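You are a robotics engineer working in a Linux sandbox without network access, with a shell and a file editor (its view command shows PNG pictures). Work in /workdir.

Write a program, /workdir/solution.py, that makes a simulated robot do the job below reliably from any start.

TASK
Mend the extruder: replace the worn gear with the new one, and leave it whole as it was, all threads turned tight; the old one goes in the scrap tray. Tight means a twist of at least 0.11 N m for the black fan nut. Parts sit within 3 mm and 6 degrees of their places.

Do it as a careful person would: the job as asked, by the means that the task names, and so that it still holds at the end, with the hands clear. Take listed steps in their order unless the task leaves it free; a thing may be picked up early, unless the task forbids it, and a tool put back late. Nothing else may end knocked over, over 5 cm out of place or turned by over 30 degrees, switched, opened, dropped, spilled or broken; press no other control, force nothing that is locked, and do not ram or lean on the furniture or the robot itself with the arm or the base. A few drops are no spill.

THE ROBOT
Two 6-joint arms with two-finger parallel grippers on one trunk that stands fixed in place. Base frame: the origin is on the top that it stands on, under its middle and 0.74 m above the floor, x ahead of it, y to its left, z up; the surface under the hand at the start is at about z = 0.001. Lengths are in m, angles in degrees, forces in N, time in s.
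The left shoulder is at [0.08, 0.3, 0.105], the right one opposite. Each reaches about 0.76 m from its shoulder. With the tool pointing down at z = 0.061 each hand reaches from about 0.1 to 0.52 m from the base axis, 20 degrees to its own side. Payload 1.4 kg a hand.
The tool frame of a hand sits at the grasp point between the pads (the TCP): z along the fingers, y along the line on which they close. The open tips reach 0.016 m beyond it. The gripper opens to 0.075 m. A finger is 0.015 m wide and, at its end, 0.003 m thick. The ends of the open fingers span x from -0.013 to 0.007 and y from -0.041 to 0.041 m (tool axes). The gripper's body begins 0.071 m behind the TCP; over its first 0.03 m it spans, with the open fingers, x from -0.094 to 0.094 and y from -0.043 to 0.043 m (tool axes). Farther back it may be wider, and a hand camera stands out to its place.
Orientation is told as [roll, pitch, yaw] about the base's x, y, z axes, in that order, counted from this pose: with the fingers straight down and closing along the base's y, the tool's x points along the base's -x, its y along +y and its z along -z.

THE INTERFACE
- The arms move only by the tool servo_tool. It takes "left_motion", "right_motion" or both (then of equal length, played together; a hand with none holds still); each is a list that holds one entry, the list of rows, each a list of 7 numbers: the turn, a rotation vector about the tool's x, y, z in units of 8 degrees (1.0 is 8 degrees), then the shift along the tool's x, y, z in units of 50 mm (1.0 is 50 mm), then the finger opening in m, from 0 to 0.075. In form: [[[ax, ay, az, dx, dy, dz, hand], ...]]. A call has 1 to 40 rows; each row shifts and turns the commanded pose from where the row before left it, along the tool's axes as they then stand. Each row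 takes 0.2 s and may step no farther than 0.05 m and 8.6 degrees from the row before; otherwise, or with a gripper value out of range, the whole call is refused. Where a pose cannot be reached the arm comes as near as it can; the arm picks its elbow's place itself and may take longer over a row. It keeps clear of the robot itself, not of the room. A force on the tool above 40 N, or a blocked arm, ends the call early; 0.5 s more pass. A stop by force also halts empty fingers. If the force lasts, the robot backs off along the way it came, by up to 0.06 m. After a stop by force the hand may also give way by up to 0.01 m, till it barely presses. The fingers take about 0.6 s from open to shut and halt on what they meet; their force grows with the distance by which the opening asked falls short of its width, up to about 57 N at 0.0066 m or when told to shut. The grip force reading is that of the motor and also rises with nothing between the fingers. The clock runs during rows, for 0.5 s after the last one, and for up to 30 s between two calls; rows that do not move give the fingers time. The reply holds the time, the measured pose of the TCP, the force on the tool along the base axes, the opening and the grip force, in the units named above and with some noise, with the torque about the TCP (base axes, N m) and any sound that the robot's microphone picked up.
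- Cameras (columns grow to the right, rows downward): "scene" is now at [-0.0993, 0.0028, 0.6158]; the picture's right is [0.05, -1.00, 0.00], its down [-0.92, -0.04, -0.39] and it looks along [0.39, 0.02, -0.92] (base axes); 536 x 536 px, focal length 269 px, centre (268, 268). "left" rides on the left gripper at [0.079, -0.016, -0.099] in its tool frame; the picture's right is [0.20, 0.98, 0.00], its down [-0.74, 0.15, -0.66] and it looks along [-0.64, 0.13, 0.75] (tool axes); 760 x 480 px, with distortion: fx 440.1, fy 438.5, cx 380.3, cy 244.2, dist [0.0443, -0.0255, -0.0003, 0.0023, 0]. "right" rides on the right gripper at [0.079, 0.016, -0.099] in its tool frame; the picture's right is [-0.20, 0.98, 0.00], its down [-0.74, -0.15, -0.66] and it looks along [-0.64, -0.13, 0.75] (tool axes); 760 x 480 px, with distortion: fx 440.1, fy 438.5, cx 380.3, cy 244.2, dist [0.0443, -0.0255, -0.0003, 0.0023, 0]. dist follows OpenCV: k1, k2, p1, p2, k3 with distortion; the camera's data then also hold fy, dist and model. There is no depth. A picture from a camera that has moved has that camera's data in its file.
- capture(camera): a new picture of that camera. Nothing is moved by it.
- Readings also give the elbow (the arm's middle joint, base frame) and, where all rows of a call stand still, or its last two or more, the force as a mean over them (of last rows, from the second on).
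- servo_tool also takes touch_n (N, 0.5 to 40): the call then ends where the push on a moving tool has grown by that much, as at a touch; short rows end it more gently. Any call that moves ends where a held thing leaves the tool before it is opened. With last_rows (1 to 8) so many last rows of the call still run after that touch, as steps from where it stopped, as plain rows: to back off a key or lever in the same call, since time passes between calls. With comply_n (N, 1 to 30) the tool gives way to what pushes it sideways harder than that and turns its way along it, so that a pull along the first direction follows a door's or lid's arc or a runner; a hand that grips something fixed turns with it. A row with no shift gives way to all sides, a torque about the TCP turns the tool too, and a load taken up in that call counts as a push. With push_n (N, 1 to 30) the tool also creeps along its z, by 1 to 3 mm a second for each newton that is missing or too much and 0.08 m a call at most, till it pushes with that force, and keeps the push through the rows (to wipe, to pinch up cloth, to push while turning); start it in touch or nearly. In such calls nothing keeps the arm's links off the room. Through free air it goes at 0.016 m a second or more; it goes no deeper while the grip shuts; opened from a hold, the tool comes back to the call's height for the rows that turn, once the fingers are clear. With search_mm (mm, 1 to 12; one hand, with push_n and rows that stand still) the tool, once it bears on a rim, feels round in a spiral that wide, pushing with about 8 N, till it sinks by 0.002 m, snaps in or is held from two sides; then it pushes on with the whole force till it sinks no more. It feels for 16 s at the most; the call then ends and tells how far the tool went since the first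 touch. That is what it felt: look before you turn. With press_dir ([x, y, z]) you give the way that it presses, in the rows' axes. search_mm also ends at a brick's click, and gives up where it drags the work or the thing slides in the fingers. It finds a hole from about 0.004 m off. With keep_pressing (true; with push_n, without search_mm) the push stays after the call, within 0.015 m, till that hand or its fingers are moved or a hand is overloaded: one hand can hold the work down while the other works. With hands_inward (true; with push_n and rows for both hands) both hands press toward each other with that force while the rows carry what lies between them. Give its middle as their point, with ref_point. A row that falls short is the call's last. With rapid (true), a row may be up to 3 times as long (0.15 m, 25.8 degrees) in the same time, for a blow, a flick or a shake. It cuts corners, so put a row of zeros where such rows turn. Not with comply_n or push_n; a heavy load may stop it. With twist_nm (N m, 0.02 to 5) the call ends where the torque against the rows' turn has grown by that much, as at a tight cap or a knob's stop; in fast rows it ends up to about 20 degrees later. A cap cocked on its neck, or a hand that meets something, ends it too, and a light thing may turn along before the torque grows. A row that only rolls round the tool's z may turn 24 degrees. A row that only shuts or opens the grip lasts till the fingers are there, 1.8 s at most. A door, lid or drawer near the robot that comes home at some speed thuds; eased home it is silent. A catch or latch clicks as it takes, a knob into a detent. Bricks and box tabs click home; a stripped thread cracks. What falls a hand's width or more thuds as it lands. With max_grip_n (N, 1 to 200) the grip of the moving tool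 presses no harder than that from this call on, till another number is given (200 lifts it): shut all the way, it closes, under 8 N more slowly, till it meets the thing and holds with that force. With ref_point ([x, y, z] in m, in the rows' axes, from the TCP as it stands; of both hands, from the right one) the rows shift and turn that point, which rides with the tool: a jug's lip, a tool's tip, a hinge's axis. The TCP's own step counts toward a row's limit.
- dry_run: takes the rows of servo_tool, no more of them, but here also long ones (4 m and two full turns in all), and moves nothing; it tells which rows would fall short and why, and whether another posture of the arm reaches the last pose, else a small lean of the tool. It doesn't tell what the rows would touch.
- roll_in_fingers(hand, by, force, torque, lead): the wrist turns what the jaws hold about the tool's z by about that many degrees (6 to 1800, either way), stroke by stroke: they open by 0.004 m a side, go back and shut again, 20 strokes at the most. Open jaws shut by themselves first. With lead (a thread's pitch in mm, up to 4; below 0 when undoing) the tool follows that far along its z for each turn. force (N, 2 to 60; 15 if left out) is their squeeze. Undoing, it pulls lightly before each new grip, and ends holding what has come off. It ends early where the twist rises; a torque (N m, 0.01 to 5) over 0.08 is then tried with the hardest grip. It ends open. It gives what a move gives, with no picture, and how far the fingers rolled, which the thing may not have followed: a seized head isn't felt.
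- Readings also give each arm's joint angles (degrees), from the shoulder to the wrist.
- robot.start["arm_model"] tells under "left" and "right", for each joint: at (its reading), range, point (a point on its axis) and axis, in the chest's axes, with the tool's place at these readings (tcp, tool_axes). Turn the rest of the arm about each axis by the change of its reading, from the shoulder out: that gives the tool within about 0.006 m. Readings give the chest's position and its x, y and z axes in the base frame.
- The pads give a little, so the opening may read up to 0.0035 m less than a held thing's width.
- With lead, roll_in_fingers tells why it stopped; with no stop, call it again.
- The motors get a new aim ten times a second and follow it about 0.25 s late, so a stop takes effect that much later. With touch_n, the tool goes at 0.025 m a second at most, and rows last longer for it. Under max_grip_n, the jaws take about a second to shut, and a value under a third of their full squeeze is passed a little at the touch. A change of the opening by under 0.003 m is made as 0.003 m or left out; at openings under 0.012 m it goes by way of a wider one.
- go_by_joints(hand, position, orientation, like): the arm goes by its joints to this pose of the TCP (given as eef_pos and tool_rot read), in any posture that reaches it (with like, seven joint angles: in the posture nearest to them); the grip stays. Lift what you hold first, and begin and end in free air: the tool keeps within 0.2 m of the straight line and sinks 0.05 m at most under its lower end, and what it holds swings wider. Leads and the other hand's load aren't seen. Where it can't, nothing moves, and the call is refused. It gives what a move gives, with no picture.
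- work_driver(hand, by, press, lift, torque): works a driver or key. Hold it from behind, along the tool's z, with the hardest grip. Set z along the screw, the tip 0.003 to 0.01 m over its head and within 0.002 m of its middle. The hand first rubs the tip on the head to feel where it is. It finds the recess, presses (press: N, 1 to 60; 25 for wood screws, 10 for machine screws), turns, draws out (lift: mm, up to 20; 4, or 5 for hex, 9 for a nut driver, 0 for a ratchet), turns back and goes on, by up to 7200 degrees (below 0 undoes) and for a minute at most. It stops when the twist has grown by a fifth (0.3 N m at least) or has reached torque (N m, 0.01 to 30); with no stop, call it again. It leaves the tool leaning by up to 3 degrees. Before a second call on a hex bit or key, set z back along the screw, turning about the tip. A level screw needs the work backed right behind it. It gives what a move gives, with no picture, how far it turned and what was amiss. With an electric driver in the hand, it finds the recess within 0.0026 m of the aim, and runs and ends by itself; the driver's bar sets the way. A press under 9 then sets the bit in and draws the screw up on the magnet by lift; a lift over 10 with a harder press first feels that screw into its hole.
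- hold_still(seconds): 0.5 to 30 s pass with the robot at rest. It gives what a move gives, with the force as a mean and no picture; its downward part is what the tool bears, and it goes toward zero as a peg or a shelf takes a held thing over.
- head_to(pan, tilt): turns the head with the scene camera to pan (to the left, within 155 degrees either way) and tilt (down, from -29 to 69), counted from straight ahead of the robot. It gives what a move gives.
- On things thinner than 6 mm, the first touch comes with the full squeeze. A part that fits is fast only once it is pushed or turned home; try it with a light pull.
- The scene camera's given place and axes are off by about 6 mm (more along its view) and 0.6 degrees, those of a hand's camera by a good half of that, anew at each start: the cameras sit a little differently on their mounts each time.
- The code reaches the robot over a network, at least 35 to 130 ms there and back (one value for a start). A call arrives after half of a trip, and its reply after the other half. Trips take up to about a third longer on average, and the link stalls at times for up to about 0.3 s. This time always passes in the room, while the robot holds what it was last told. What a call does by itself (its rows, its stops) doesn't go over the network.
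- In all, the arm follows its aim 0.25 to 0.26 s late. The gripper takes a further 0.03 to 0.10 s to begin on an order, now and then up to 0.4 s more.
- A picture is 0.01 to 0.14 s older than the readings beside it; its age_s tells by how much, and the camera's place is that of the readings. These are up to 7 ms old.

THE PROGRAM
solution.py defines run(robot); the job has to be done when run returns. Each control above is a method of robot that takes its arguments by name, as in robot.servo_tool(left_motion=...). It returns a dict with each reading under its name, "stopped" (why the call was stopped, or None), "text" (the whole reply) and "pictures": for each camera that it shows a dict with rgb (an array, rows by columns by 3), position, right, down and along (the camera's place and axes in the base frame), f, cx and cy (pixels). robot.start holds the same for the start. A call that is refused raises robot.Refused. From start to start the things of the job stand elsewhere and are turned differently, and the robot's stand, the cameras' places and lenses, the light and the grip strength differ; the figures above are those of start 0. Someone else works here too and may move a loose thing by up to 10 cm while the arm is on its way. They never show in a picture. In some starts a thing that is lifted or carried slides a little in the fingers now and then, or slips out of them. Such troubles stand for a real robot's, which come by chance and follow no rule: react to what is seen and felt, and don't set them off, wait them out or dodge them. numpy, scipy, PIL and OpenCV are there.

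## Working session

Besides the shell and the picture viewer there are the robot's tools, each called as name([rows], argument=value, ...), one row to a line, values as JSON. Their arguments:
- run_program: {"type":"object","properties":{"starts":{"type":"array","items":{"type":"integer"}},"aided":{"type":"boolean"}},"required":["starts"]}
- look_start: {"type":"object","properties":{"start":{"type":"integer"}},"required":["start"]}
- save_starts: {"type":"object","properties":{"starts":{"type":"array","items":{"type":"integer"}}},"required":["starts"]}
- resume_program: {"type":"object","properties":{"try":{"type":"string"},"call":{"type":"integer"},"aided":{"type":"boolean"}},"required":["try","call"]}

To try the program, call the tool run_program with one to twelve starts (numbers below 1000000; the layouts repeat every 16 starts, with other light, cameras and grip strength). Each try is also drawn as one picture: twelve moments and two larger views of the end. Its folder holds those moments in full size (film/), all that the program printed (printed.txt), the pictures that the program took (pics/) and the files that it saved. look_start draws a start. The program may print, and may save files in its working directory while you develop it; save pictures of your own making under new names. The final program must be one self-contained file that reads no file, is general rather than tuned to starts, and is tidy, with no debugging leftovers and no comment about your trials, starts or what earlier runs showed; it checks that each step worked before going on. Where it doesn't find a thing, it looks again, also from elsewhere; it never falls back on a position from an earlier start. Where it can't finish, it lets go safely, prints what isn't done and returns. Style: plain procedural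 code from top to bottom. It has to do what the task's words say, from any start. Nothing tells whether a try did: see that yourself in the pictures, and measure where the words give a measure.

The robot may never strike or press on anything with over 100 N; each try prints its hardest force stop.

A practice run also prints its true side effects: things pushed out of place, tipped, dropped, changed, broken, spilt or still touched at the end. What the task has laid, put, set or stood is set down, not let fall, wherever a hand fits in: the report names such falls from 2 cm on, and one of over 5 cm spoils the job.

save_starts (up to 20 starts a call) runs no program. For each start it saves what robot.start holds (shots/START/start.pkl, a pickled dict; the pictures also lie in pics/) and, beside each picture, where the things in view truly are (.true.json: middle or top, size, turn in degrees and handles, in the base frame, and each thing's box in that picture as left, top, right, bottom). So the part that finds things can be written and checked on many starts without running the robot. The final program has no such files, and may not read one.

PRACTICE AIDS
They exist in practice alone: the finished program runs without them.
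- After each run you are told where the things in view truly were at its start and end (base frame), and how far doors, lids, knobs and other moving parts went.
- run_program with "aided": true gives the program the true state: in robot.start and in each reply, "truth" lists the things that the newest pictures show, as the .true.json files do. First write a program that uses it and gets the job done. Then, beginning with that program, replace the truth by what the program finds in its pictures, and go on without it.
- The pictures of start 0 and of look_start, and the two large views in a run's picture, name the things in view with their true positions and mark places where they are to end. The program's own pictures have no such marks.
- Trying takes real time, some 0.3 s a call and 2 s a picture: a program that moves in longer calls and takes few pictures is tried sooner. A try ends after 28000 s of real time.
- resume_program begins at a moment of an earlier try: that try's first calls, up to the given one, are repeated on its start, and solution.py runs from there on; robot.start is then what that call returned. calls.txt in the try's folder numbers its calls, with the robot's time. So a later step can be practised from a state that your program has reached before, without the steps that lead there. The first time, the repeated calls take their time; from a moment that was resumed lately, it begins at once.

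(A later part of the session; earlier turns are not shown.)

```bash
cd /workdir && cat dev/p3.py dev/p4.py
```

```text
# ---------------------------------------------------------------- the parts
# A part's own frame has its origin in the middle of its foot.

def holes(z, radius, colour, corners=((1, 1), (-1, -1), (1, -1), (-1, 1))):
    return np.vstack([arc((0.016 * x, 0.016 * y, z), radius, 8, -colour) for x, y in corners])


def guard_face(z):
    quarter = [arc(UP * z, r * MM, n, YELLOW, a, b) for r, n, a, b in
               ((3.8, 2, 65, 25), (5.95, 3, 22, 68), (10.25, 5, 78, 12), (12.45, 6, 10, 80), (16.7, 7, 82, 8))]
    for near, far in ((7 * MM, 9 * MM), (13.3 * MM, 15.5 * MM)):
        quarter += [line((near, -1.1 * MM, z), (far, -1.1 * MM, z), 2, YELLOW),
                    line((far, 1.1 * MM, z), (near, 1.1 * MM, z), 2, YELLOW)]
    quarters = [moved(upright((0, 0, 0), 90 * k), np.vstack(quarter)) for k in range(4)]
    return np.vstack(quarters + [holes(z, 2.3 * MM, YELLOW), box(0.0205, 0.0205, z, 10, YELLOW)])


def fan_face(z):
    return np.vstack([box(0.0205, 0.0205, z, 12), holes(z, 2.5 * MM, ANY), arc(UP * z, 17.4 * MM, 20),
                      arc(UP * z, 7.57 * MM, 32, LIGHT)])


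def fan_back(z):
    return np.vstack([box(0.0205, 0.0205, z, 12), holes(z, 2.5 * MM, ANY), arc(UP * z, 17.4 * MM, 28)])


def sink_face(z):
    fins = []
    for y in np.array([-19.95, -10.38, -6.92, -3.46, 0, 3.46, 6.92, 10.38, 19.95]) * MM:
        fins += [line((-0.018, y - 0.76 * MM, z), (0.018, y - 0.76 * MM, z), 5, LIGHT),
                 line((0.018, y + 0.76 * MM, z), (-0.018, y + 0.76 * MM, z), 5, LIGHT),
                 line((0.0205, y - 0.3 * MM, z), (0.0205, y + 0.3 * MM, z), 3, LIGHT),
                 line((-0.0205, y + 0.3 * MM, z), (-0.0205, y - 0.3 * MM, z), 3, LIGHT)]
    return np.vstack(fins)


def sink_back(z):
    return np.vstack([box(0.0206, 0.0206, z, 14), holes(z, 2.7 * MM, ANY)])


def cover_face(z):
    return np.vstack([box(0.021, 0.021, z, 14, RED), holes(z, 2.55 * MM, ANY), arc(UP * z, 3.17 * MM, 10)])


def bearing_face(z):
    return np.vstack([arc(UP * z, 7.96 * MM, 20), arc(UP * z, 6.55 * MM, 24, BLUE), arc(UP * z, 4.2 * MM, 16, -BLUE)])


def gear_face(z):
    return np.vstack([arc(UP * z, 8.65 * MM, 36), arc(UP * z, 2.8 * MM, 14, -LIGHT)])


def nut_face(z):
    return np.vstack([arc(UP * z, 8.3 * MM, 32), arc(UP * z, 2.2 * MM, 12, -LIGHT)])


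def nut_back(z):
    return np.vstack([arc(UP * (z - COLLAR[1]), 8.3 * MM, 32), arc(UP * z, 2.2 * MM, 12, -LIGHT)])


def make_part(name, face, half, height, seat, bite, back=None):
    """bite is how far under its top a part is held; one without a back of its own may lie either way up."""
    part = SimpleNamespace(name=name, half=half * MM, height=height * MM, bite=bite * MM, seat=pose(seat))
    part.kind = face.__name__.replace("_face", "")
    part.face, part.back, part.reversible = face(part.height), (back or face)(part.height), back is None
    part.middle, part.flip = UP * part.height / 2, pose(UP * part.height, (np.pi, 0, 0))
    part.round = part.half < 0.015
    part.period = 180 if part.kind == "sink" else 90
    part.opening = 2 * part.half + (0.014 if not part.round else 0.009 if part.kind == "nut" else 0.006)
    part.mouth, part.clear = (SHAFT_TOP, 0.102) if part.kind in ("gear", "bearing") else (STUD_TOP, HOVER)
    part.place, part.pose = "seat", job.extruder @ part.seat
    part.tight = part.sure = part.fell = False
    return part


def make_parts():
    """The new gear, and then the extruder's parts from the bottom up."""
    parts = [make_part("new gear", gear_face, 8.65, 14, (0, 0, 0.055), 6),
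             make_part("worn gear", gear_face, 8.65, 14, (0, 0, 0.055), 4),
             make_part("bearing", bearing_face, 8, 8, (0, 0, 0.069), 5),
             make_part("cover", cover_face, 21, 8, (0, 0, 0.078), 6),
             make_part("heat sink", sink_face, 20.6, 11, (0, 0, 0.086), 8, sink_back),
             make_part("fan", fan_face, 20.5, 10, (0, 0, 0.097), 7, fan_back),
             make_part("fan guard", guard_face, 20.5, 6, (0, 0, 0.107), 3.5),
             make_part("far nut", nut_face, 8.35, 12, (*STUDS[0], 0.113), 8, nut_back),
             make_part("near nut", nut_face, 8.35, 12, (*STUDS[1], 0.113), 8, nut_back)]
    parts[0].place, parts[0].pose = "lost", job.extruder @ pose((-0.1, 0, FLOOR))
    return parts


def solid_of(part, at=(0, 0, 0)):
    return (at[0], at[1], at[2], at[2] + part.height, *[part.half] * (1 if part.round else 2))


def corners_of(part, P):
    ring = arc((0, 0, 0), part.half, 12) if part.round else box(part.half, part.half, 0, 4, inset=-0.3 * part.half)
    ring = np.clip(ring[:, :3], -part.half, part.half)
    return apply(P, np.r_[ring, ring + UP * part.height])


def level_of(part, P):
    return corners_of(part, P)[:, 2].min()


def footing(part, P):
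    """The point under a part's middle, at the level of its lowest corner."""
    return np.r_[apply(P, part.middle)[:2], level_of(part, P)]


def stood(part, P, point):
    """A pose turned like P, with its footing at point."""
    return shifted(P, point - footing(part, P))


def lean_of(P):
    """How far a part leans from the nearest way of lying flat: upright, on its side or upside down."""
    return wrapped(tilt_of(P), 90)


def flattened(P, about):
    axis = np.cross(P[:3, 2], UP)
    return turned(P, axis / (np.linalg.norm(axis) + 1e-12) * lean_of(P) * DEG, about)


def rests(part, point):
    """Sets of poses in which a fallen part may lie at a point: flat, on its side, or propped up by something."""
    tips = (0, 90, 35) if part.round else (0, 90, 12, 24)
    for tip in sorted({*tips, *(() if part.reversible else 180 - np.array(tips))} - {145}):
        flat, pace = tip % 180 == 0, 15 if part.round else 7.5
        yaws = np.arange(0, 1 if part.round else part.period, pace) if flat else np.arange(0, 360, pace)
        spins = (0,) if flat else range(0, part.period, 90)
        yield [stood(part, upright(point, yaw) @ pose(rotvec=(0, tip * DEG, 0)) @ upright((0, 0, 0), spin), point)
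               for yaw in yaws for spin in spins]


def alike(part, P, before, edge_on=False):
    """Of the poses in which a part looks as it does at P, the one that is turned least from before."""
    if (part.reversible or edge_on) and P[:3, 2] @ (before[:3, 2] + 2 * UP * part.reversible) < 0:
        P = P @ part.flip
    spin = yaw_of(inv(P) @ before)
    return P @ upright((0, 0, 0), spin - (0 if part.round else wrapped(spin, part.period)))


def shown_end(part, P, view):
    """Which face of a part a camera sees: 1 for the top, -1 for the back, 0 for neither."""
    eye = apply(inv(P), view.pose[:3, 3]) - part.middle
    return np.sign(eye[2]) * (abs(eye[2]) - part.height / 2 > 0.2 * np.linalg.norm(eye))


def part_edges(part, P, view):
    """The edges that a part at pose P shows to a camera."""
    eye, end = apply(inv(P), view.pose[:3, 3]), shown_end(part, P, view)
    if part.round:
        foot, colour = COLLAR[1] * (part.kind == "nut"), -LIGHT if part.kind == "nut" and tilt_of(P) < 45 else ANY
        edges = cylinder(part.half, foot, part.height, eye, 16, colour)
    else:
        corners = np.array([[1, 1, 0], [1, -1, 0], [-1, -1, 0], [-1, 1, 0]]) * part.half
        sides = np.vstack([line(a, a + 2 * part.middle, 1 if end else 4) for a in corners])
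        edges = [box(part.half, part.half, 0, 12), sides, box(part.half, part.half, part.height, 12)]
        edges = [some[~hidden(some[:, :3], eye, [solid_of(part)])] for some in edges]
    if end > 0:
        edges[2] = part.face
    if end < 0:
        edges[0] = moved(part.flip, part.back)
    if part.kind == "sink" and end > 0:
        bores = holes(3 * MM, 2.7 * MM, ANY)
        edges.append(bores[bores[:, 0] * eye[0] > 0])
    if part.kind == "nut" and end <= 0:
        way = np.arctan2(eye[1], eye[0]) / DEG
        rims = [arc(UP * z, COLLAR[0], 10, ANY, way - 70, way + 70) for z in (0, COLLAR[1])]
        edges = np.vstack(edges + rims + [flanks(np.zeros(2), COLLAR[0], 0, COLLAR[1], eye, 1 if end else 3)])
        solids = [(0, 0, 0, COLLAR[1], COLLAR[0]), (0, 0, COLLAR[1], part.height, part.half)]
        edges = [edges[~hidden(edges[:, :3], eye, solids)]]
    return moved(P, np.vstack(edges))


def ring_colour(view, P, radius):
    ring = apply(P, arc((0, 0, 0), radius, 24)[:, :3])
    shown = colours(view, ring[None])[0][unmasked(view, pixels(view, ring))]
    return np.median(shown, axis=0) + 3 if len(shown) else np.ones(3)


def looks_like(part, P, view):
    """Whether a thing at P has the colours that tell a part from others of its shape."""
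    end = shown_end(part, P, view)
    face = P @ pose(part.middle * (1 + end)) if end else shifted(view.pose, apply(P, part.middle) - view.pose[:3, 3])
    red, green, blue = ring_colour(view, face, (4 if not end else 5.4 if part.round else 19) * MM)
    dark = red < min(1.8 * blue, 150) and blue < 1.6 * red
    labelled = ring_colour(view, face, 4 * MM)[1] > 1.5 * green
    shining = red > 220 and red > blue + 15
    brassy = green - 1.53 * blue
    if part.kind == "gear" and (brassy < 13 if part.name == "new gear" else brassy > 18):
        return False
    return {"bearing": blue > red if end else red < 1.5 * blue and green > 75,
            "gear": red > min(1.4 * blue, 150) and red > blue and green > 0.55 * red,
            "nut": dark, "fan": dark and labelled == (end > 0), "sink": red < 1.7 * blue,
            "cover": red > 1.6 * green or shining, "guard": green > 1.3 * blue and green > 0.6 * red or shining}[part.kind]


# ---------------------------------------------------------------- the extruder

def stacked(loose=None, rise=None):
    """The seated parts and their poses on the extruder; a loose one is left out, or put in above its seat."""
    stack = [(part, part.seat) for part in job.parts if part.place == "seat" and part is not loose]
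    return stack if rise is None else stack + [(loose, shifted(loose.seat, UP * rise))]


def extruder_solids(stack):
    solids = [(0, 0, 0.010, 0.024, 0.0255, 0.0255), (0, 0, 0.024, 0.055, 0.021, 0.021), (0, 0, 0.055, SHAFT_TOP, 0.0025),
              (0.0005, -0.0145, 0.055, 0.068, 0.005), (-0.0025, 0.0165, 0.055, 0.067, 0.0075, 0.004),
              (0, 0.025, 0.057, 0.065, 0.004, 0.005)]
    for stud in STUDS:
        solids += [(*stud, 0.055, 0.078, 0.0045), (*stud, 0.078, 0.122, 0.002)]
    return solids + [solid_of(part, P[:3, 3]) for part, P in stack]


def in_view(view, edges, stack):
    """The edges that the extruder does not hide."""
    home = inv(job.extruder)
    return edges[~hidden(apply(home, edges[:, :3]), apply(home, view.pose[:3, 3]), extruder_solids(stack))]


def board_edges():
    return box(*BOARD, 16, WOOD, 6 * MM)


def extruder_edges(view, stack):
    eye = apply(inv(job.extruder), view.pose[:3, 3])
    flange = box(0.0211, 0.0211, 0.055, 14, RED)
    flange[(np.cross(flange[:, 3:6], UP) * (eye - flange[:, :3])).sum(1) > 0, 2] = 0.053
    edges = [board_edges(), flange, box(0.0211, 0.0211, 0.0432, 10, ANY, 6 * MM)]
    edges += [arc((0, y, 0.0113), 4.25 * MM, 10, STEEL) for y in (0.048, -0.048)]
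    for stud in STUDS:
        edges += [arc((*stud, 0.078), 4.5 * MM, 14), flanks(stud, 1.8 * MM, 0.082, 0.111, eye, 8),
                  flanks(stud, 2.03 * MM, 0.115, 0.122, eye, 6), dome(np.r_[stud, 0.1226], 2 * MM, eye, 6)]
    edges = [moved(job.extruder, np.vstack(edges))]
    edges += [part_edges(part, job.extruder @ P, view) for part, P in stack if part.kind != "nut"]
    return in_view(view, np.vstack(edges), stack)
# ---------------------------------------------------------------- room to move

def hand_points(arm, opening):
    """Points on the hand, its camera and what it holds, in the tool frame."""
    fingers = [line(a, b, 3)[:, :3] for edge in (FINGER_FRONT, FINGER_BACK) for a, b in zip(edge, edge[1:])]
    fingers = np.vstack(fingers + [FINGER_FRONT, FINGER_BACK]) + (0, opening / 2, 0)
    body = [(x, y, z) for z, front in ((-0.071, 0.094), (-0.095, 0.112), (-0.125, 0.112))
            for x in np.linspace(-0.094, front, 8) for y in (-0.05, -0.017, 0.017, 0.05)]
    load = corners_of(arm.held, arm.hold) if arm.held else np.zeros((0, 3))
    return np.vstack([fingers, fingers * (1, -1, 1), body, load])


def finger_level(T):
    """The height of the fingers' lowest corner."""
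    return apply(T, np.r_[FINGER_FRONT, FINGER_BACK] + UP * 1.7 * MM)[:, 2].min()


def grounded(T):
    """Whether the gripper's body comes too near the table."""
    return apply(T, [(-0.094, 0, -0.071), (0.094, 0, -0.071)])[:, 2].min() < FLOOR + 0.008


def obstacles(without):
    """What stands about, as upright boxes with rounded corners: pose, half x, half y, top, radius.

    A part that is to be picked up is left out, and so is what it lies on.
    """
    things = [(job.extruder, *BOARD, 0), (np.eye(4), 0, 0, 1, MAST)]
    if without is None or without.place != "astray":
        things.append((job.extruder, 0.02, 0.02, STUD_TOP, 0.006))
    else:
        things += [(job.extruder @ pose((x, y, 0)), *((*size, top, 0) if len(size) > 1 else (0, 0, top, *size)))
                   for x, y, _, top, *size in extruder_solids(stacked())]
    things += [(pose((0.06, side * 0.3, 0)), 0, 0, 0.3, ARM_BASE) for side in (1, -1)]
    for k in range(4):
        long, short = TRAY[k % 2], TRAY[1 - k % 2]
        things.append((job.tray @ upright((0, 0, 0), 90 * k) @ pose((0, short, 0)), long, 0, TRAY[2], 0.003))
    for part in job.parts:
        if part.place == "table" and part is not without:
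            P = upright(footing(part, part.pose), facing(part.pose))
            half_x, half_y, top = np.abs(corners_of(part, inv(P) @ part.pose)).max(0)
            things.append((P, *np.maximum((half_x, half_y), 0.008) - 0.008 * part.round, P[2, 3] + top, 0.008 * part.round))
    level = level_of(without, without.pose) if without is not None and without.place != "hand" else 0
    return [thing for thing in things if thing[3] > level + 0.004]


def gaps(points, without=None):
    """How far each point stays from the obstacles and from the leaflet, which leans back behind the work."""
    gap = LEAFLET + 0.25 * points[:, 2] - apply(inv(job.extruder), points)[:, 0]
    for P, half_x, half_y, top, radius in obstacles(without):
        outside = np.maximum(np.abs(apply(inv(P), points)[:, :2]) - (half_x, half_y), 0)
        gap = np.minimum(gap, np.maximum(np.linalg.norm(outside, axis=1) - radius, points[:, 2] - top))
    return gap


def room(arm, T, rise, part, shut=False):
    """How well the hand fits at a pose, shut or open for a part, and up to rise above it; 1 is ample."""
    if grounded(T) or dead_end(arm, T):
        return 0
    points = hand_points(arm, 0 if shut else part.opening)
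    fits = min(gaps(apply(shifted(T, UP * z), points), part).min() for z in (0, rise)) / 0.012
    return min(fits, reach_of(arm, T, rise)) if fits > 0 else 0


def dead_end(arm, T):
    """Whether the hand has failed before to get to a pose like this one, at any height."""
    return any(np.linalg.norm((T - failed)[:2, 3]) < 0.02 and np.linalg.norm(turn_of(T @ inv(failed))) < 15 * DEG
               for failed in arm.dead_ends)


def reach_of(arm, T, rise):
    return min(slack(arm, shifted(T, UP * z)) for z in (0, rise)) / 3


def first_good(options, merit, least=0.25):
    """The first option with a merit of 1, or else the best one that will do at all."""
    best, most = None, least
    for option in options:
        value = merit(option)
        if value >= 1:
            return option
        if value > most:
            best, most = option, value
    return best


def eased(arm, T):
    """A pose, with the fingers leaning outward as far as the arm needs to reach it."""
    axis = apply(upright((0, 0, 0), bearing_of(arm, T[:3, 3])), (0, -1, 0))
    options = (turned(T, axis * lean * DEG, tip_of(T)) for lean in range(0, 61, 4))
    best = first_good(options, lambda option: slack(arm, option) / 4)
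    return T if best is None else best


# ---------------------------------------------------------------- motion

def play(arm, path, **options):
    """Send the tool through read poses, as steps from the first one; returns why it was stopped."""
    rows = [np.r_[turn_of(step) / (8 * DEG), step[:3, 3] / 0.05, arm.opening].tolist() for step in inv(path[:-1]) @ path[1:]]
    for first in range(0, len(rows), 40):
        job.reply = job.robot.servo_tool(**{f"{arm.side}_motion": [rows[first:first + 40]]}, **options)
        if job.reply["stopped"]:
            break
    if arm.held and width(arm) < arm.span - 0.005:
        part, arm.held = arm.held, None
        part.place, part.pose, part.fell = "lost", where(arm) @ arm.hold, True
        raise Mishap(f"the {part.name} slipped out of the fingers")
    return job.reply["stopped"]


def steps(A, B, pace):
    return max(np.linalg.norm(B[:3, 3] - A[:3, 3]) / pace, np.linalg.norm(turn_of(inv(A) @ B)) / (7.5 * DEG))


def leg(arm, A, B, straight):
    """Read poses from one true pose to another, straight or by joint angles, gentle at both ends."""
    marks = np.linspace(0, 1, int(steps(A, B, 0.03)) + 2 if straight else 2)
    knots = [joints(arm, read_of(arm, between(A, B, s))) for s in marks]
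    if any(q is None for q in knots) or min(leeway(arm, q) for q in knots[1:]) < 0:
        return None

    def sample(shares):
        return [forward(arm, q)[0] for q in np.transpose([np.interp(shares, marks, q) for q in np.transpose(knots)])]

    rough = sample(np.linspace(0, 1, 9))
    count = 8 * max(steps(a, b, 0.03) for a, b in zip(rough, rough[1:]))
    return sample((1 - np.cos(np.linspace(0, np.pi, int(1.6 * count) + 2))) / 2)


def route(arm, A, B, level, via):
    """Up to a level, across (by way of other poses) and down."""
    a, b = (T if tip_of(T)[2] >= level else eased(arm, shifted(T, UP * (level - tip_of(T)[2]))) for T in (A, B))
    stops = [A, a, *via, b, B]
    legs = [leg(arm, p, q, p is A and q is a or p is b and q is B) for p, q in zip(stops, stops[1:]) if p is not q]
    return None if None in legs else [legs[0][0]] + [T for part in legs for T in part[1:]]


def detours(arm, A, B):
    """Routes by way of random poses near both ends."""
    dice = np.random.default_rng(0)
    for _ in range(60):
        via = [hand_pose(tip_of(T) * (1, 1, 0) + dice.uniform((-0.08, -0.1, 0.08), (0.12, 0.1, 0.2)),
                         facing(T) + dice.uniform(-40, 40), dice.uniform(-10, 30)) for T in (A, B)]
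        yield route(arm, A, B, dice.choice((0, 0.05, 0.08)), [eased(arm, T) for T in via])


def travel(arm, target):
    """Go through free air to a true pose, by the lowest route that keeps clear of everything."""
    here, points = where(arm), hand_points(arm, width(arm))

    def merit(path):
        if path is None:
            return 0
        clouds = np.array([apply(true_of(arm, T), points) for T in path])
        flat = clouds.reshape(-1, 3)
        gap = np.minimum(gaps(flat), flat[:, 2] - FLOOR).reshape(len(path), -1).min(1)
        wanted = [gap[end] - 0.002 + 0.3 * np.linalg.norm(clouds[:, 0] - clouds[end, 0], axis=1) for end in (0, -1)]
        return 1 + (gap - np.minimum(np.min(wanted, 0), 0.015)).min() / 0.012

    routes = (route(arm, here, target, level, via) for via in ([], [overlook(arm, 0.17)]) for level in (0, 0.06, 0.15, 0.18))
    path = first_good(routes, merit) or first_good(detours(arm, here, target), merit)
    if path is None: note('NOWAY', tip_of(here), round(facing(here)), round(np.arcsin(here[2, 0]) / DEG), tip_of(target), round(facing(target)), round(np.arcsin(target[2, 0]) / DEG))
    if path is None or play(arm, path) or not settle(arm, target, 0.004, 2):
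        arm.dead_ends.append(target)
        raise Mishap("the hand did not get to where it should")


def arrives(arm, target):
    try:
        travel(arm, target)
    except Mishap:
        back_off(arm)
        return False
    return True


def overlook(arm, height, turn=0, lean=0, aside=(0, 0)):
    """A pose above the extruder, seen from the arm's side."""
    tip = apply(job.extruder, (*aside, height))
    return eased(arm, hand_pose(tip, bearing_of(arm, tip) + turn, lean))


def slide(arm, target, pace=0.006, **options):
    """Go straight to a true pose; returns why the tool was stopped."""
    here = where(arm)
    shares = np.linspace(0, 1, int(steps(here, target, pace)) + 2)
    return play(arm, [read_of(arm, between(here, target, s)) for s in shares], **options)


def settle(arm, target, within=0.6 * MM, tries=3):
    """Correct the tool's place until the joints' friction leaves it on the target."""
    for attempt in range(tries + 1):
        here = where(arm)
        miss = np.linalg.norm(tip_of(target) - tip_of(here))
        if miss < within and np.linalg.norm(turn_of(target @ inv(here))) < max(0.6 * DEG, 10 * within):
            return True
        if attempt < tries:
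            A, B = read_pose(arm), read_of(arm, between(here, target, 0.6 if attempt and miss < 2 * MM else 1))
            play(arm, [between(A, B, s) for s in np.linspace(0, 1, int(steps(A, B, 0.01)) + 2)] + [B, B])
    return False


def lower(arm, target):
    """Go down to a pose until something bears the tool, twice at one height; returns the height that is left."""
    left = np.inf
    for _ in range(8):
        stopped = slide(arm, target, 0.004, touch_n=4.5)
        before, left = left, where(arm)[2, 3] - target[2, 3]
        state(arm, 'lower %.1f' % (left / MM))
        if not stopped or left < MM or before - left < 0.6 * MM:
            break
    return left


def grip(arm, opening, force=200):
    arm.opening = opening
    play(arm, [np.eye(4)] * 2, max_grip_n=force)
```

```bash
cd /workdir && cat dev/p5.py
```

```text
# ---------------------------------------------------------------- the lie of the land

def spread_arms(arms):
    """Swing both hands up and outward, where they hide nothing and are in nobody's way."""
    for arm in arms:
        here = where(arm)
        out = turned(shifted(here, UP * 0.05), UP * np.sign(arm.points[0, 1]) * 50 * DEG, arm.points[0])
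        if play(arm, leg(arm, here, eased(arm, out), False)):
            raise Trouble("an arm was stopped while it swung aside")
        arm.aside = where(arm)


def find_extruder(view):
    """The pose of the wooden board that carries a yellow fan guard."""
    for P in flat_matches(view, board_edges(), np.array([0.3, 0, 0]), np.arange(-45, 46, 5), 0.36, 2 * MM, 8, 0.036):
        guard = from_above(view, apply(P, UP * 0.113), 0.016, 2 * MM)[0].mean((0, 1))
        move, share = fit(view, moved(P, board_edges()), P, (4, 4, 0, 0, 0, 4), 0, (3, 2, 2))
        note('board', P[:3, 3], yaw_of(move @ P), share, guard)
        if share > 0.35 and guard[1] > 1.2 * guard[2] and guard[1] > 0.7 * guard[0]:
            return move @ P
    return None


def find_tray(view, centre, reach, step):
    """The pose of the tray: a patch of its size that is much redder than what lies around it."""
    picture, valid, places = from_above(view, centre * (1, 1, 0) + UP * TRAY[2] / 2, reach, step)
    red = valid * np.clip(4 * np.log((picture[..., 0] + 5) / (picture[..., 1] + 5)) - 1.8, -1, 1)
    span = np.arange(-int(0.09 / step), int(0.09 / step) + 1) * step
    grid = np.stack(np.meshgrid(span, span, [0.0], indexing="ij"), -1)[:, :, 0]
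    best, most = None, 0.35
    for yaw in range(0, 180, 4):
        outside = (np.abs(apply(upright((0, 0, 0), -yaw), grid)[..., :2]) - TRAY[:2]).max(2)
        inside = np.clip(0.5 - outside / 0.016, 0, 1)
        score = cv2.filter2D(red, -1, inside / inside.sum())
        if score.max() > most:
            best, most = upright(places.reshape(-1, 3)[score.argmax()] * (1, 1, 0), yaw), score.max()
    if best is not None: note('tray', best[:3, 3] / MM, yaw_of(best), most)
    return best


def bare_places(view):
    """Places on the table around the extruder, each with its distance from the nearest edge of anything."""
    picture, valid, places = from_above(view, job.extruder[:3, 3], 0.33, 2.5 * MM)
    shade = np.log(picture + 20)
    edges = np.hypot(np.gradient(shade, axis=0), np.gradient(shade, axis=1)).max(2) > 0.035
    bare = cv2.distanceTransform((valid & ~edges).astype(np.uint8), cv2.DIST_L2, 5) * 2.5 * MM
    return np.dstack([places + UP * FLOOR, bare])[8:-8:4, 8:-8:4].reshape(-1, 4)


def survey():
    """Find the extruder, the tray and the bare parts of the table with the head's camera."""
    for pan, tilt in ((0, 55), (-15, 48), (15, 60), (0, 42)):
        job.reply = job.robot.head_to(pan=pan, tilt=tilt)
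        view = capture("scene")
        job.extruder = find_extruder(view)
        if job.extruder is not None:
            job.parts = make_parts()
            job.tray = find_tray(view, job.extruder[:3, 3], 0.36, 2 * MM)
            if job.tray is not None:
                job.bare = bare_places(view)
                return
    raise Trouble("the extruder or the scrap tray is nowhere to be seen")


# ---------------------------------------------------------------- the arm's errors

def finger_edges(opening):
    edges = []
    for sign in (1, -1):
        front, back, end = ((np.array(points) + (0, opening / 2, 0)) * (1, sign, 1) for points in
                            (FINGER_FRONT, FINGER_BACK, np.array([[5.3, 0.5, 16], [5.3, 2, 16]]) * MM))
        edges += [line(front[k], front[k + 1], n) for k, n in enumerate((14, 20))]
        edges += [line(back[k], back[k + 1], n) for k, n in enumerate((3, 8, 20))] + [line(*end, 3)]
    return np.vstack(edges)


def find_mount(arm):
    """Measure where the camera sits on the hand, from the outline of the open fingers against the leaflet."""
    most = 0
    for turn, lean in ((0.4, 25), (1, 30), (0.7, 38), (0, 32)):
        arrives(arm, overlook(arm, 0.165, -turn * bearing_of(arm, job.extruder[:3, 3]), lean))
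        job.reply = job.robot.hold_still(seconds=0.5)
        view = capture(arm.side)
        arm.told_mount = inv(read_pose(arm)) @ view.pose
        for depth in (0, -5 * MM, 5 * MM):
            view.pose = arm.told_mount @ pose(UP * depth)
            move, share = fit(view, finger_edges(width(arm)), view.pose, (4, 4, 4, 0.3, 0.3, 0.3), 36, (12, 9, 6, 4, 3, 2, 2))
            if share > most:
                most, arm.mount = share, inv(move) @ view.pose
        note('mount', most, (arm.mount - arm.told_mount)[:3, 3] / MM, turn_of(arm.mount @ inv(arm.told_mount)) / DEG)
        if most > 0.75:
            return
    if most < 0.55:
        raise Mishap("the hand's camera does not show the fingers")


def rises(part, step):
    """The heights above its seat at which a part may have come to rest."""
    return np.arange(0, np.clip(part.pose[2, 3] + 0.002, part.seat[2, 3], part.mouth) - part.seat[2, 3] + MM, step)


def align(view, pivot):
    """Correct a picture's pose roughly, by the upper part of the extruder."""
    edges = extruder_edges(view, stacked())
    edges = moved(inv(pivot), edges[np.abs(edges[:, 2] - pivot[2, 3]) < 0.02])
    poses = [pivot @ upright((0, 0, 0), yaw) for yaw in range(-12, 13, 3)]
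    P = matches(view, poses, lambda P: moved(P, edges), pivot[:3, 3], 0.07, 0.7 * MM)[0]
    view.pose = pivot @ inv(P) @ view.pose
    view.pose = inv(fit(view, moved(pivot, edges), pivot, (5, 5, 6, 3, 3, 3), 6)[0]) @ view.pose


def sight(arm, loose=None, rough=False):
    """Measure the hand's true pose against the extruder, on which a loose part may or may not be.

    Returns the picture, or None if it does not fit.
    """
    view = look(arm)
    free, believed = view.free.copy(), view.pose
    if arm.held:
        mask_out(view, corners_of(arm.held, view.tool @ arm.hold), 6)
    pivot = job.extruder @ pose(UP * max([0.07] + [P[2, 3] for _, P in stacked()]))
    if rough:
        align(view, pivot)
    doubt = (1.5, 1.5, 1.5, *[1 if rough else 0.4] * 3)
    models = [extruder_edges(view, stacked(loose, rise)) for rise in [None, *(rises(loose, 2 * MM) if loose else [])]]
    fits = [fit(view, edges, pivot, doubt, sweep, reaches) for edges in models
            for sweep, reaches in ((0, (9, 6, 4, 3, 2, 2)), (9, (6, 4, 3, 2, 2)))]
    merits = [share - 0.004 * np.sum(((move @ pivot - pivot)[:3, 3] / MM) ** 2) for move, share in fits]
    move, share = fits[np.argmax(merits)]
    draw(view, moved(move, models[np.argmax(merits) // 2]), 'sight'); note('   shares', np.array([f[1] for f in fits]))
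    view.pose, view.free = inv(move) @ view.pose, free
    note('sight', share, (tip_of(view.pose @ inv(arm.mount)) - tip_of(view.tool)) / MM, turn_of(view.pose @ inv(believed)) / DEG)
    view.tool = view.pose @ inv(arm.mount)
    if share < 0.5:
        return None
    learn(arm, view.read, view.tool)
    return view


def calibrate(arm):
    """Learn the arm's errors from pictures of the extruder, taken from several sides."""
    find_mount(arm)
    stations = [(0.15, 0, 15, (-0.01, 0)), (0.145, 60, 10, (0, 0)), (0.145, -60, 10, (0, 0)),
                (0.142, 0, 0, (-0.03, 0)), (0.142, 0, 20, (0.01, 0)), (0.15, 30, 15, (0, 0)), (0.15, -30, 15, (0, 0))]
    for height, *station in stations:
        if arrives(arm, overlook(arm, height if arm.sightings else 0.155, *station)):
            sight(arm, rough=len(arm.sightings) < 3)
        if len(arm.sightings) >= 5:
            note('errors', arm.errors[:9] / DEG, arm.errors[9:15] / MM, arm.errors[15] / DEG)
            return
    if len(arm.sightings) < 3:
        raise Mishap("the hand's camera does not show the extruder")


def switch_to(arm):
    """Go on with this arm; the other one steps aside."""
    if arm is not job.arm:
        note('SWITCH', arm.side)
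        back_off(job.arm)
        travel(job.arm, job.arm.aside)
        job.arm = arm
    if len(arm.sightings) < 3:
        calibrate(arm)


# ---------------------------------------------------------------- finding parts

def on_level(part, P, view, level):
    """Where a part that is seen at P truly is if it lies on that level, or near it unless that is sure."""
    expected = apply(P, part.middle) + UP * (level - level_of(part, P))
    return along_sight(view, P, part.middle, expected, (1e6, 0.3 if part.sure else 3, 6 if part.round else 2.5))


def fallen_guesses(part, view, centre, reach):
    """Poses of every kind for a part, at those places where something of its size stands out."""
    blob, yaws = (arc(part.middle, 9.5 * MM, 24), [0]) if part.round else (box(0.02, 0.02, part.height, 10), range(0, 90, 10))
    places = flat_matches(view, blob, centre, yaws, reach, part.half / 12 + 0.7 * MM, 5, 1.2 * part.half) if reach > 0.05 else []
    for point in [P[:3, 3] for P in places] or [centre]:
        for poses in [*rests(part, point), *(() if part.round else rests(part, point + UP * 0.009))]:
            yield from matches(view, poses, lambda P: part_edges(part, P, view), apply(poses[0], part.middle),
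                               part.half + 0.025, part.half / 40 + 0.45 * MM, 2 if part.round else 1)


def fit_part(part, P, view):
    """A part's pose fitted to a picture, and the share of its edges that are found."""
    edges = part_edges(part, P, view)
    shown, tilt = in_view(view, edges, stacked(part)), 5 if abs(lean_of(P)) > 1 else 3 if part.round else 1
    move, share = fit(view, shown, pose(apply(P, part.middle)), (3, 3, 4, tilt, tilt, 4), 0, (6, 4, 3, 2, 2))
    P = move @ P
    if abs(lean_of(P)) < (10 if part.round else 5):
        P = flattened(P, apply(move, edges[:, :3].mean(0)))
    return P, share * min(1.3 * len(shown) / len(edges), 1) - 0.04 * (abs(lean_of(P)) > 1)


def spot(part, view, centre, reach, ruled_out=()):
    """The pose of a part that lies on about the level of centre, within reach of it, or None; and how well it fits."""
    others = [other for other in job.parts if other is not part
              and (other.place in ("table", "tray") or other.kind == part.kind == "nut" and other.place != "lost")]
    yaws = [0] if part.round else np.arange(0, part.period, 7.5)
    guesses = flat_matches(view, part.face, centre, yaws, reach, 0.8 * MM, 12 if reach > 0.05 else 4)
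    guesses += [stood(part, part.pose, centre), *fallen_guesses(part, view, centre, reach)]
    on_top = centre[2] > 0.04
    best, most = None, 0.68 if on_top and part.place == "lost" else 0.6
    for guess in guesses:
        seen, share = fit_part(part, guess, view)
        P = on_level(part, seen, view, BOARD[2])
        if on_top or part.place != "lost" or not over(job.extruder, BOARD, footing(part, P)):
            P = on_level(part, seen, view, centre[2])
        P, place = alike(part, P, part.pose, not part.round and not shown_end(part, P, view)), footing(part, P)
        expected = part.place != "lost" and np.linalg.norm((place - centre)[:2]) < 0.008 and P[:3, 2] @ part.pose[:3, 2] > 0.95
        apart = [(np.linalg.norm((place - footing(other, other.pose))[:2]), other) for other in others]
        share += expected * (0.2 if part.sure else 0.08) - 0.15 * any(gap < 1.2 * other.half for gap, other in apart)
        taken = any(gap < 0.012 and other.round == part.round for gap, other in apart)
        taken |= sum(np.linalg.norm((place - point)[:2]) < 0.01 for point in ruled_out) > 1
        x, y, _ = apply(inv(job.extruder), place)
        possible = np.hypot(x, y) < (0.04 if on_top else 0.36) and x < LEAFLET and (on_top or not over(job.extruder, MOTOR, place))
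        if share > 0.55: note('   spot', part.name, (place - job.extruder[:3, 3]) / MM, yaw_of(P), 'tilt', tilt_of(P), share, taken, possible, looks_like(part, P, view))
        if share > most and possible and not taken and (expected or looks_like(part, P, view)):
            best, most = P, share
    if best is not None: draw(view, part_edges(part, best, view), 'far' if reach > 0.05 else 'spot'); note('  SPOT', part.name, (footing(part, best) - job.extruder[:3, 3]) / MM, 'tilt', tilt_of(best), most)
    return best, most


def take_note(part, P, view):
    """Note a part's pose, and whether it lies on the table, in the tray or astray on top of the extruder."""
    place = footing(part, P)
    red, green, _ = ring_colour(view, pose(place), 1.4 * part.half + 0.006)
    in_tray = over(job.tray, TRAY, place) and red > 1.4 * green
    part.place, part.pose = "astray" if place[2] > 0.04 else "tray" if in_tray else "table", P


def spot_threaded(part, view):
    """The pose of a part that is on its studs or on the shaft, at whatever height, or None."""
    seat = job.extruder @ part.seat
    if not part.round:
        seat = seat @ upright((0, 0, 0), yaw_of(inv(seat) @ part.pose) - wrapped(yaw_of(inv(seat) @ part.pose), part.period))
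    best, most = None, 0.6
    for rise in rises(part, 1.5 * MM):
        P = shifted(seat, UP * rise)
        edges = in_view(view, part_edges(part, P, view), stacked(part))
        move, share = fit(view, edges, P, (0.3, 0.3, 1, 2, 2, 0 if part.round else 1), 0, (3, 2, 2))
        if share > most:
            best, most = along_sight(view, move @ P, UP * part.height, apply(P, UP * part.height), (0.5, 1e6, 1.5)), share
    if best is not None: draw(view, part_edges(part, best, view), 'thr'); note('   threaded', part.name, rel(best), tilt_of(best), most)
    return best


def check_extruder(arm, part):
    """Look for a part on the extruder, from the present pose and then from others; says whether it is there."""
    for turn in (None, 0, 45, -45):
        if turn is not None:
            travel(arm, overlook(arm, 0.14, turn, 8))
        view = sight(arm, part)
        P = view and spot_threaded(part, view)
        truth(part)
        if P is not None:
            home = P[2, 3] - part.seat[2, 3] < 2.2 * MM and tilt_of(P) < 4.5
            part.place, part.pose = "seat" if home else "threaded", P
            return True
    part.place = "lost"
    return False


def viewpoint(arm, point, turn=0):
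    """A high pose from which the camera sees a point of the table clear of the fingers, or None."""
    aim = (-0.022, 0, 0.168) if arm.held else (-0.07, 0, 0.15)

    def options():
        for lean in (0, 12, 24, 34):
            for yaw in bearing_of(arm, point) + turn + np.array([0, 30, -30, 60, -60, 90, -90]):
                T = hand_pose(point, yaw, lean)
                yield shifted(T, point - apply(T, aim))

    def merit(T):
        eye, fits = (T @ arm.mount)[:3, 3], gaps(apply(T, hand_points(arm, OPEN))).min() / 0.02
        blocked = hidden(apply(inv(job.extruder), [point]), apply(inv(job.extruder), eye), extruder_solids(stacked()), -0.01)[0]
        return 0 if blocked or fits <= 0 or dead_end(arm, T) else min(fits, slack(arm, T) / 4)

    return first_good(options(), merit)


def search_places(near):
    """Points of the table to look at, the nearest first."""
    grid = apply(job.extruder, [(x, y, FLOOR) for x in (-0.19, -0.08, 0.03, 0.13) for y in np.arange(-0.325, 0.33, 0.13)])
    return [near * (1, 1, 0) + UP * FLOOR] + sorted(grid, key=lambda point: np.linalg.norm(point - near))


def scan(arm, part, turn, ruled_out):
    """Look over the table and the top of the extruder for a part; says whether it was found."""
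    grip(arm, OPEN)
    top = max([0.055] + [P[2, 3] + other.height for other, P in stacked() if not other.round])
    heights = [apply(job.extruder, UP * level) for level in np.arange(top, max(part.mouth, top) + 0.002, 0.018)]
    looks = [(viewpoint(arm, point, turn), [point], 0.13) for point in search_places(part.pose[:3, 3])]
    looks.insert(1 if part.fell else 5, (overlook(arm, 0.15, turn, 8), heights, 0.06))
    best, most = None, 0
    for T, centres, reach in looks:
        if most < 0.8 and T is not None and arrives(arm, T):
            view = look(arm)
            truth(part)
            for centre in centres:
                P, share = spot(part, view, centre, reach, ruled_out)
                if P is not None and share > most:
                    best, most = (P, view), share
    if best:
        take_note(part, *best)
    return best is not None


def search(part):
    """Find a part that is not where it was thought to be: on the table, in the tray or on the extruder."""
    first, second = sorted(job.arms, key=lambda arm: arm is not job.arm)
    part.sure = False
    switch_to(first)
    grip(first, OPEN)
    if np.linalg.norm((part.pose - job.extruder)[:2, 3]) < 0.04 and check_extruder(first, part):
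        return
    for arm, turn, ruled_out in ((first, 0, job.letdowns), (first, 50, job.letdowns), (second, 0, job.letdowns), (first, -50, ())):
        switch_to(arm)
        if scan(arm, part, turn, ruled_out):
            return
    raise Trouble(f"the {part.name} is nowhere to be seen")


def check_hold(arm, view):
    """Measure how the held part sits in the fingers, where it can only have slid or swung."""
    part, most = arm.held, 0
    hinge, start = view.tool @ pose((0, 0, TIP - part.bite / 2)), view.tool @ arm.hold
    for sink, swing in ((0, 0), (3, 0), (0, 12), (0, -12), (3, 12), (3, -12), (6, 0), (0, 25), (0, -25), (-3, 0)):
        P = hinge @ pose(UP * sink * MM, (0, swing * DEG, 0)) @ inv(hinge) @ start
        move, share = fit(view, part_edges(part, P, view), hinge, (1.5, 0.5, 2, 0.1, 4, 0.1 if part.round else 1), 0, (5, 3, 2, 2))
        if share > most:
            most, seen = share, move @ P
        if most > 0.72:
            break
    arm.hold_seen = most > 0.45
    if not arm.hold_seen:
        note('HOLD NOT SEEN', most)
        return
    swing = turn_of(inv(hinge) @ seen @ inv(start) @ hinge)[1]
    note('   swing', swing / DEG)
    if abs(swing) < (4 if part.round else 2) * DEG:
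        seen = turned(seen, -swing * hinge[:3, 1], apply(seen, UP * part.height))
        seen = fit(view, part_edges(part, seen, view), hinge, (1.5, 0.5, 2, 0, 0, 0), 0, (2, 2))[0] @ seen
    top, expected = UP * part.height, apply(start, UP * part.height)
    kept = along_sight(view, seen, top, expected, (0.7, 0.4, 3))
    slid = np.linalg.norm(apply(kept, top) - expected) > 1.3 * MM
    note('   by size', (apply(seen, top) - expected) / MM, 'slid' if slid else '')
    seen = along_sight(view, seen, top, expected, (0.7, 3, 2)) if slid else kept
    note('hold', part.name, most, (seen - start)[:3, 3] / MM, turn_of(seen @ inv(start)) / DEG, 'at', rel(seen), 'tilt', tilt_of(seen)); truth(part)
    draw(view, part_edges(part, seen, view), 'hold')
    arm.hold = inv(view.tool) @ seen
```

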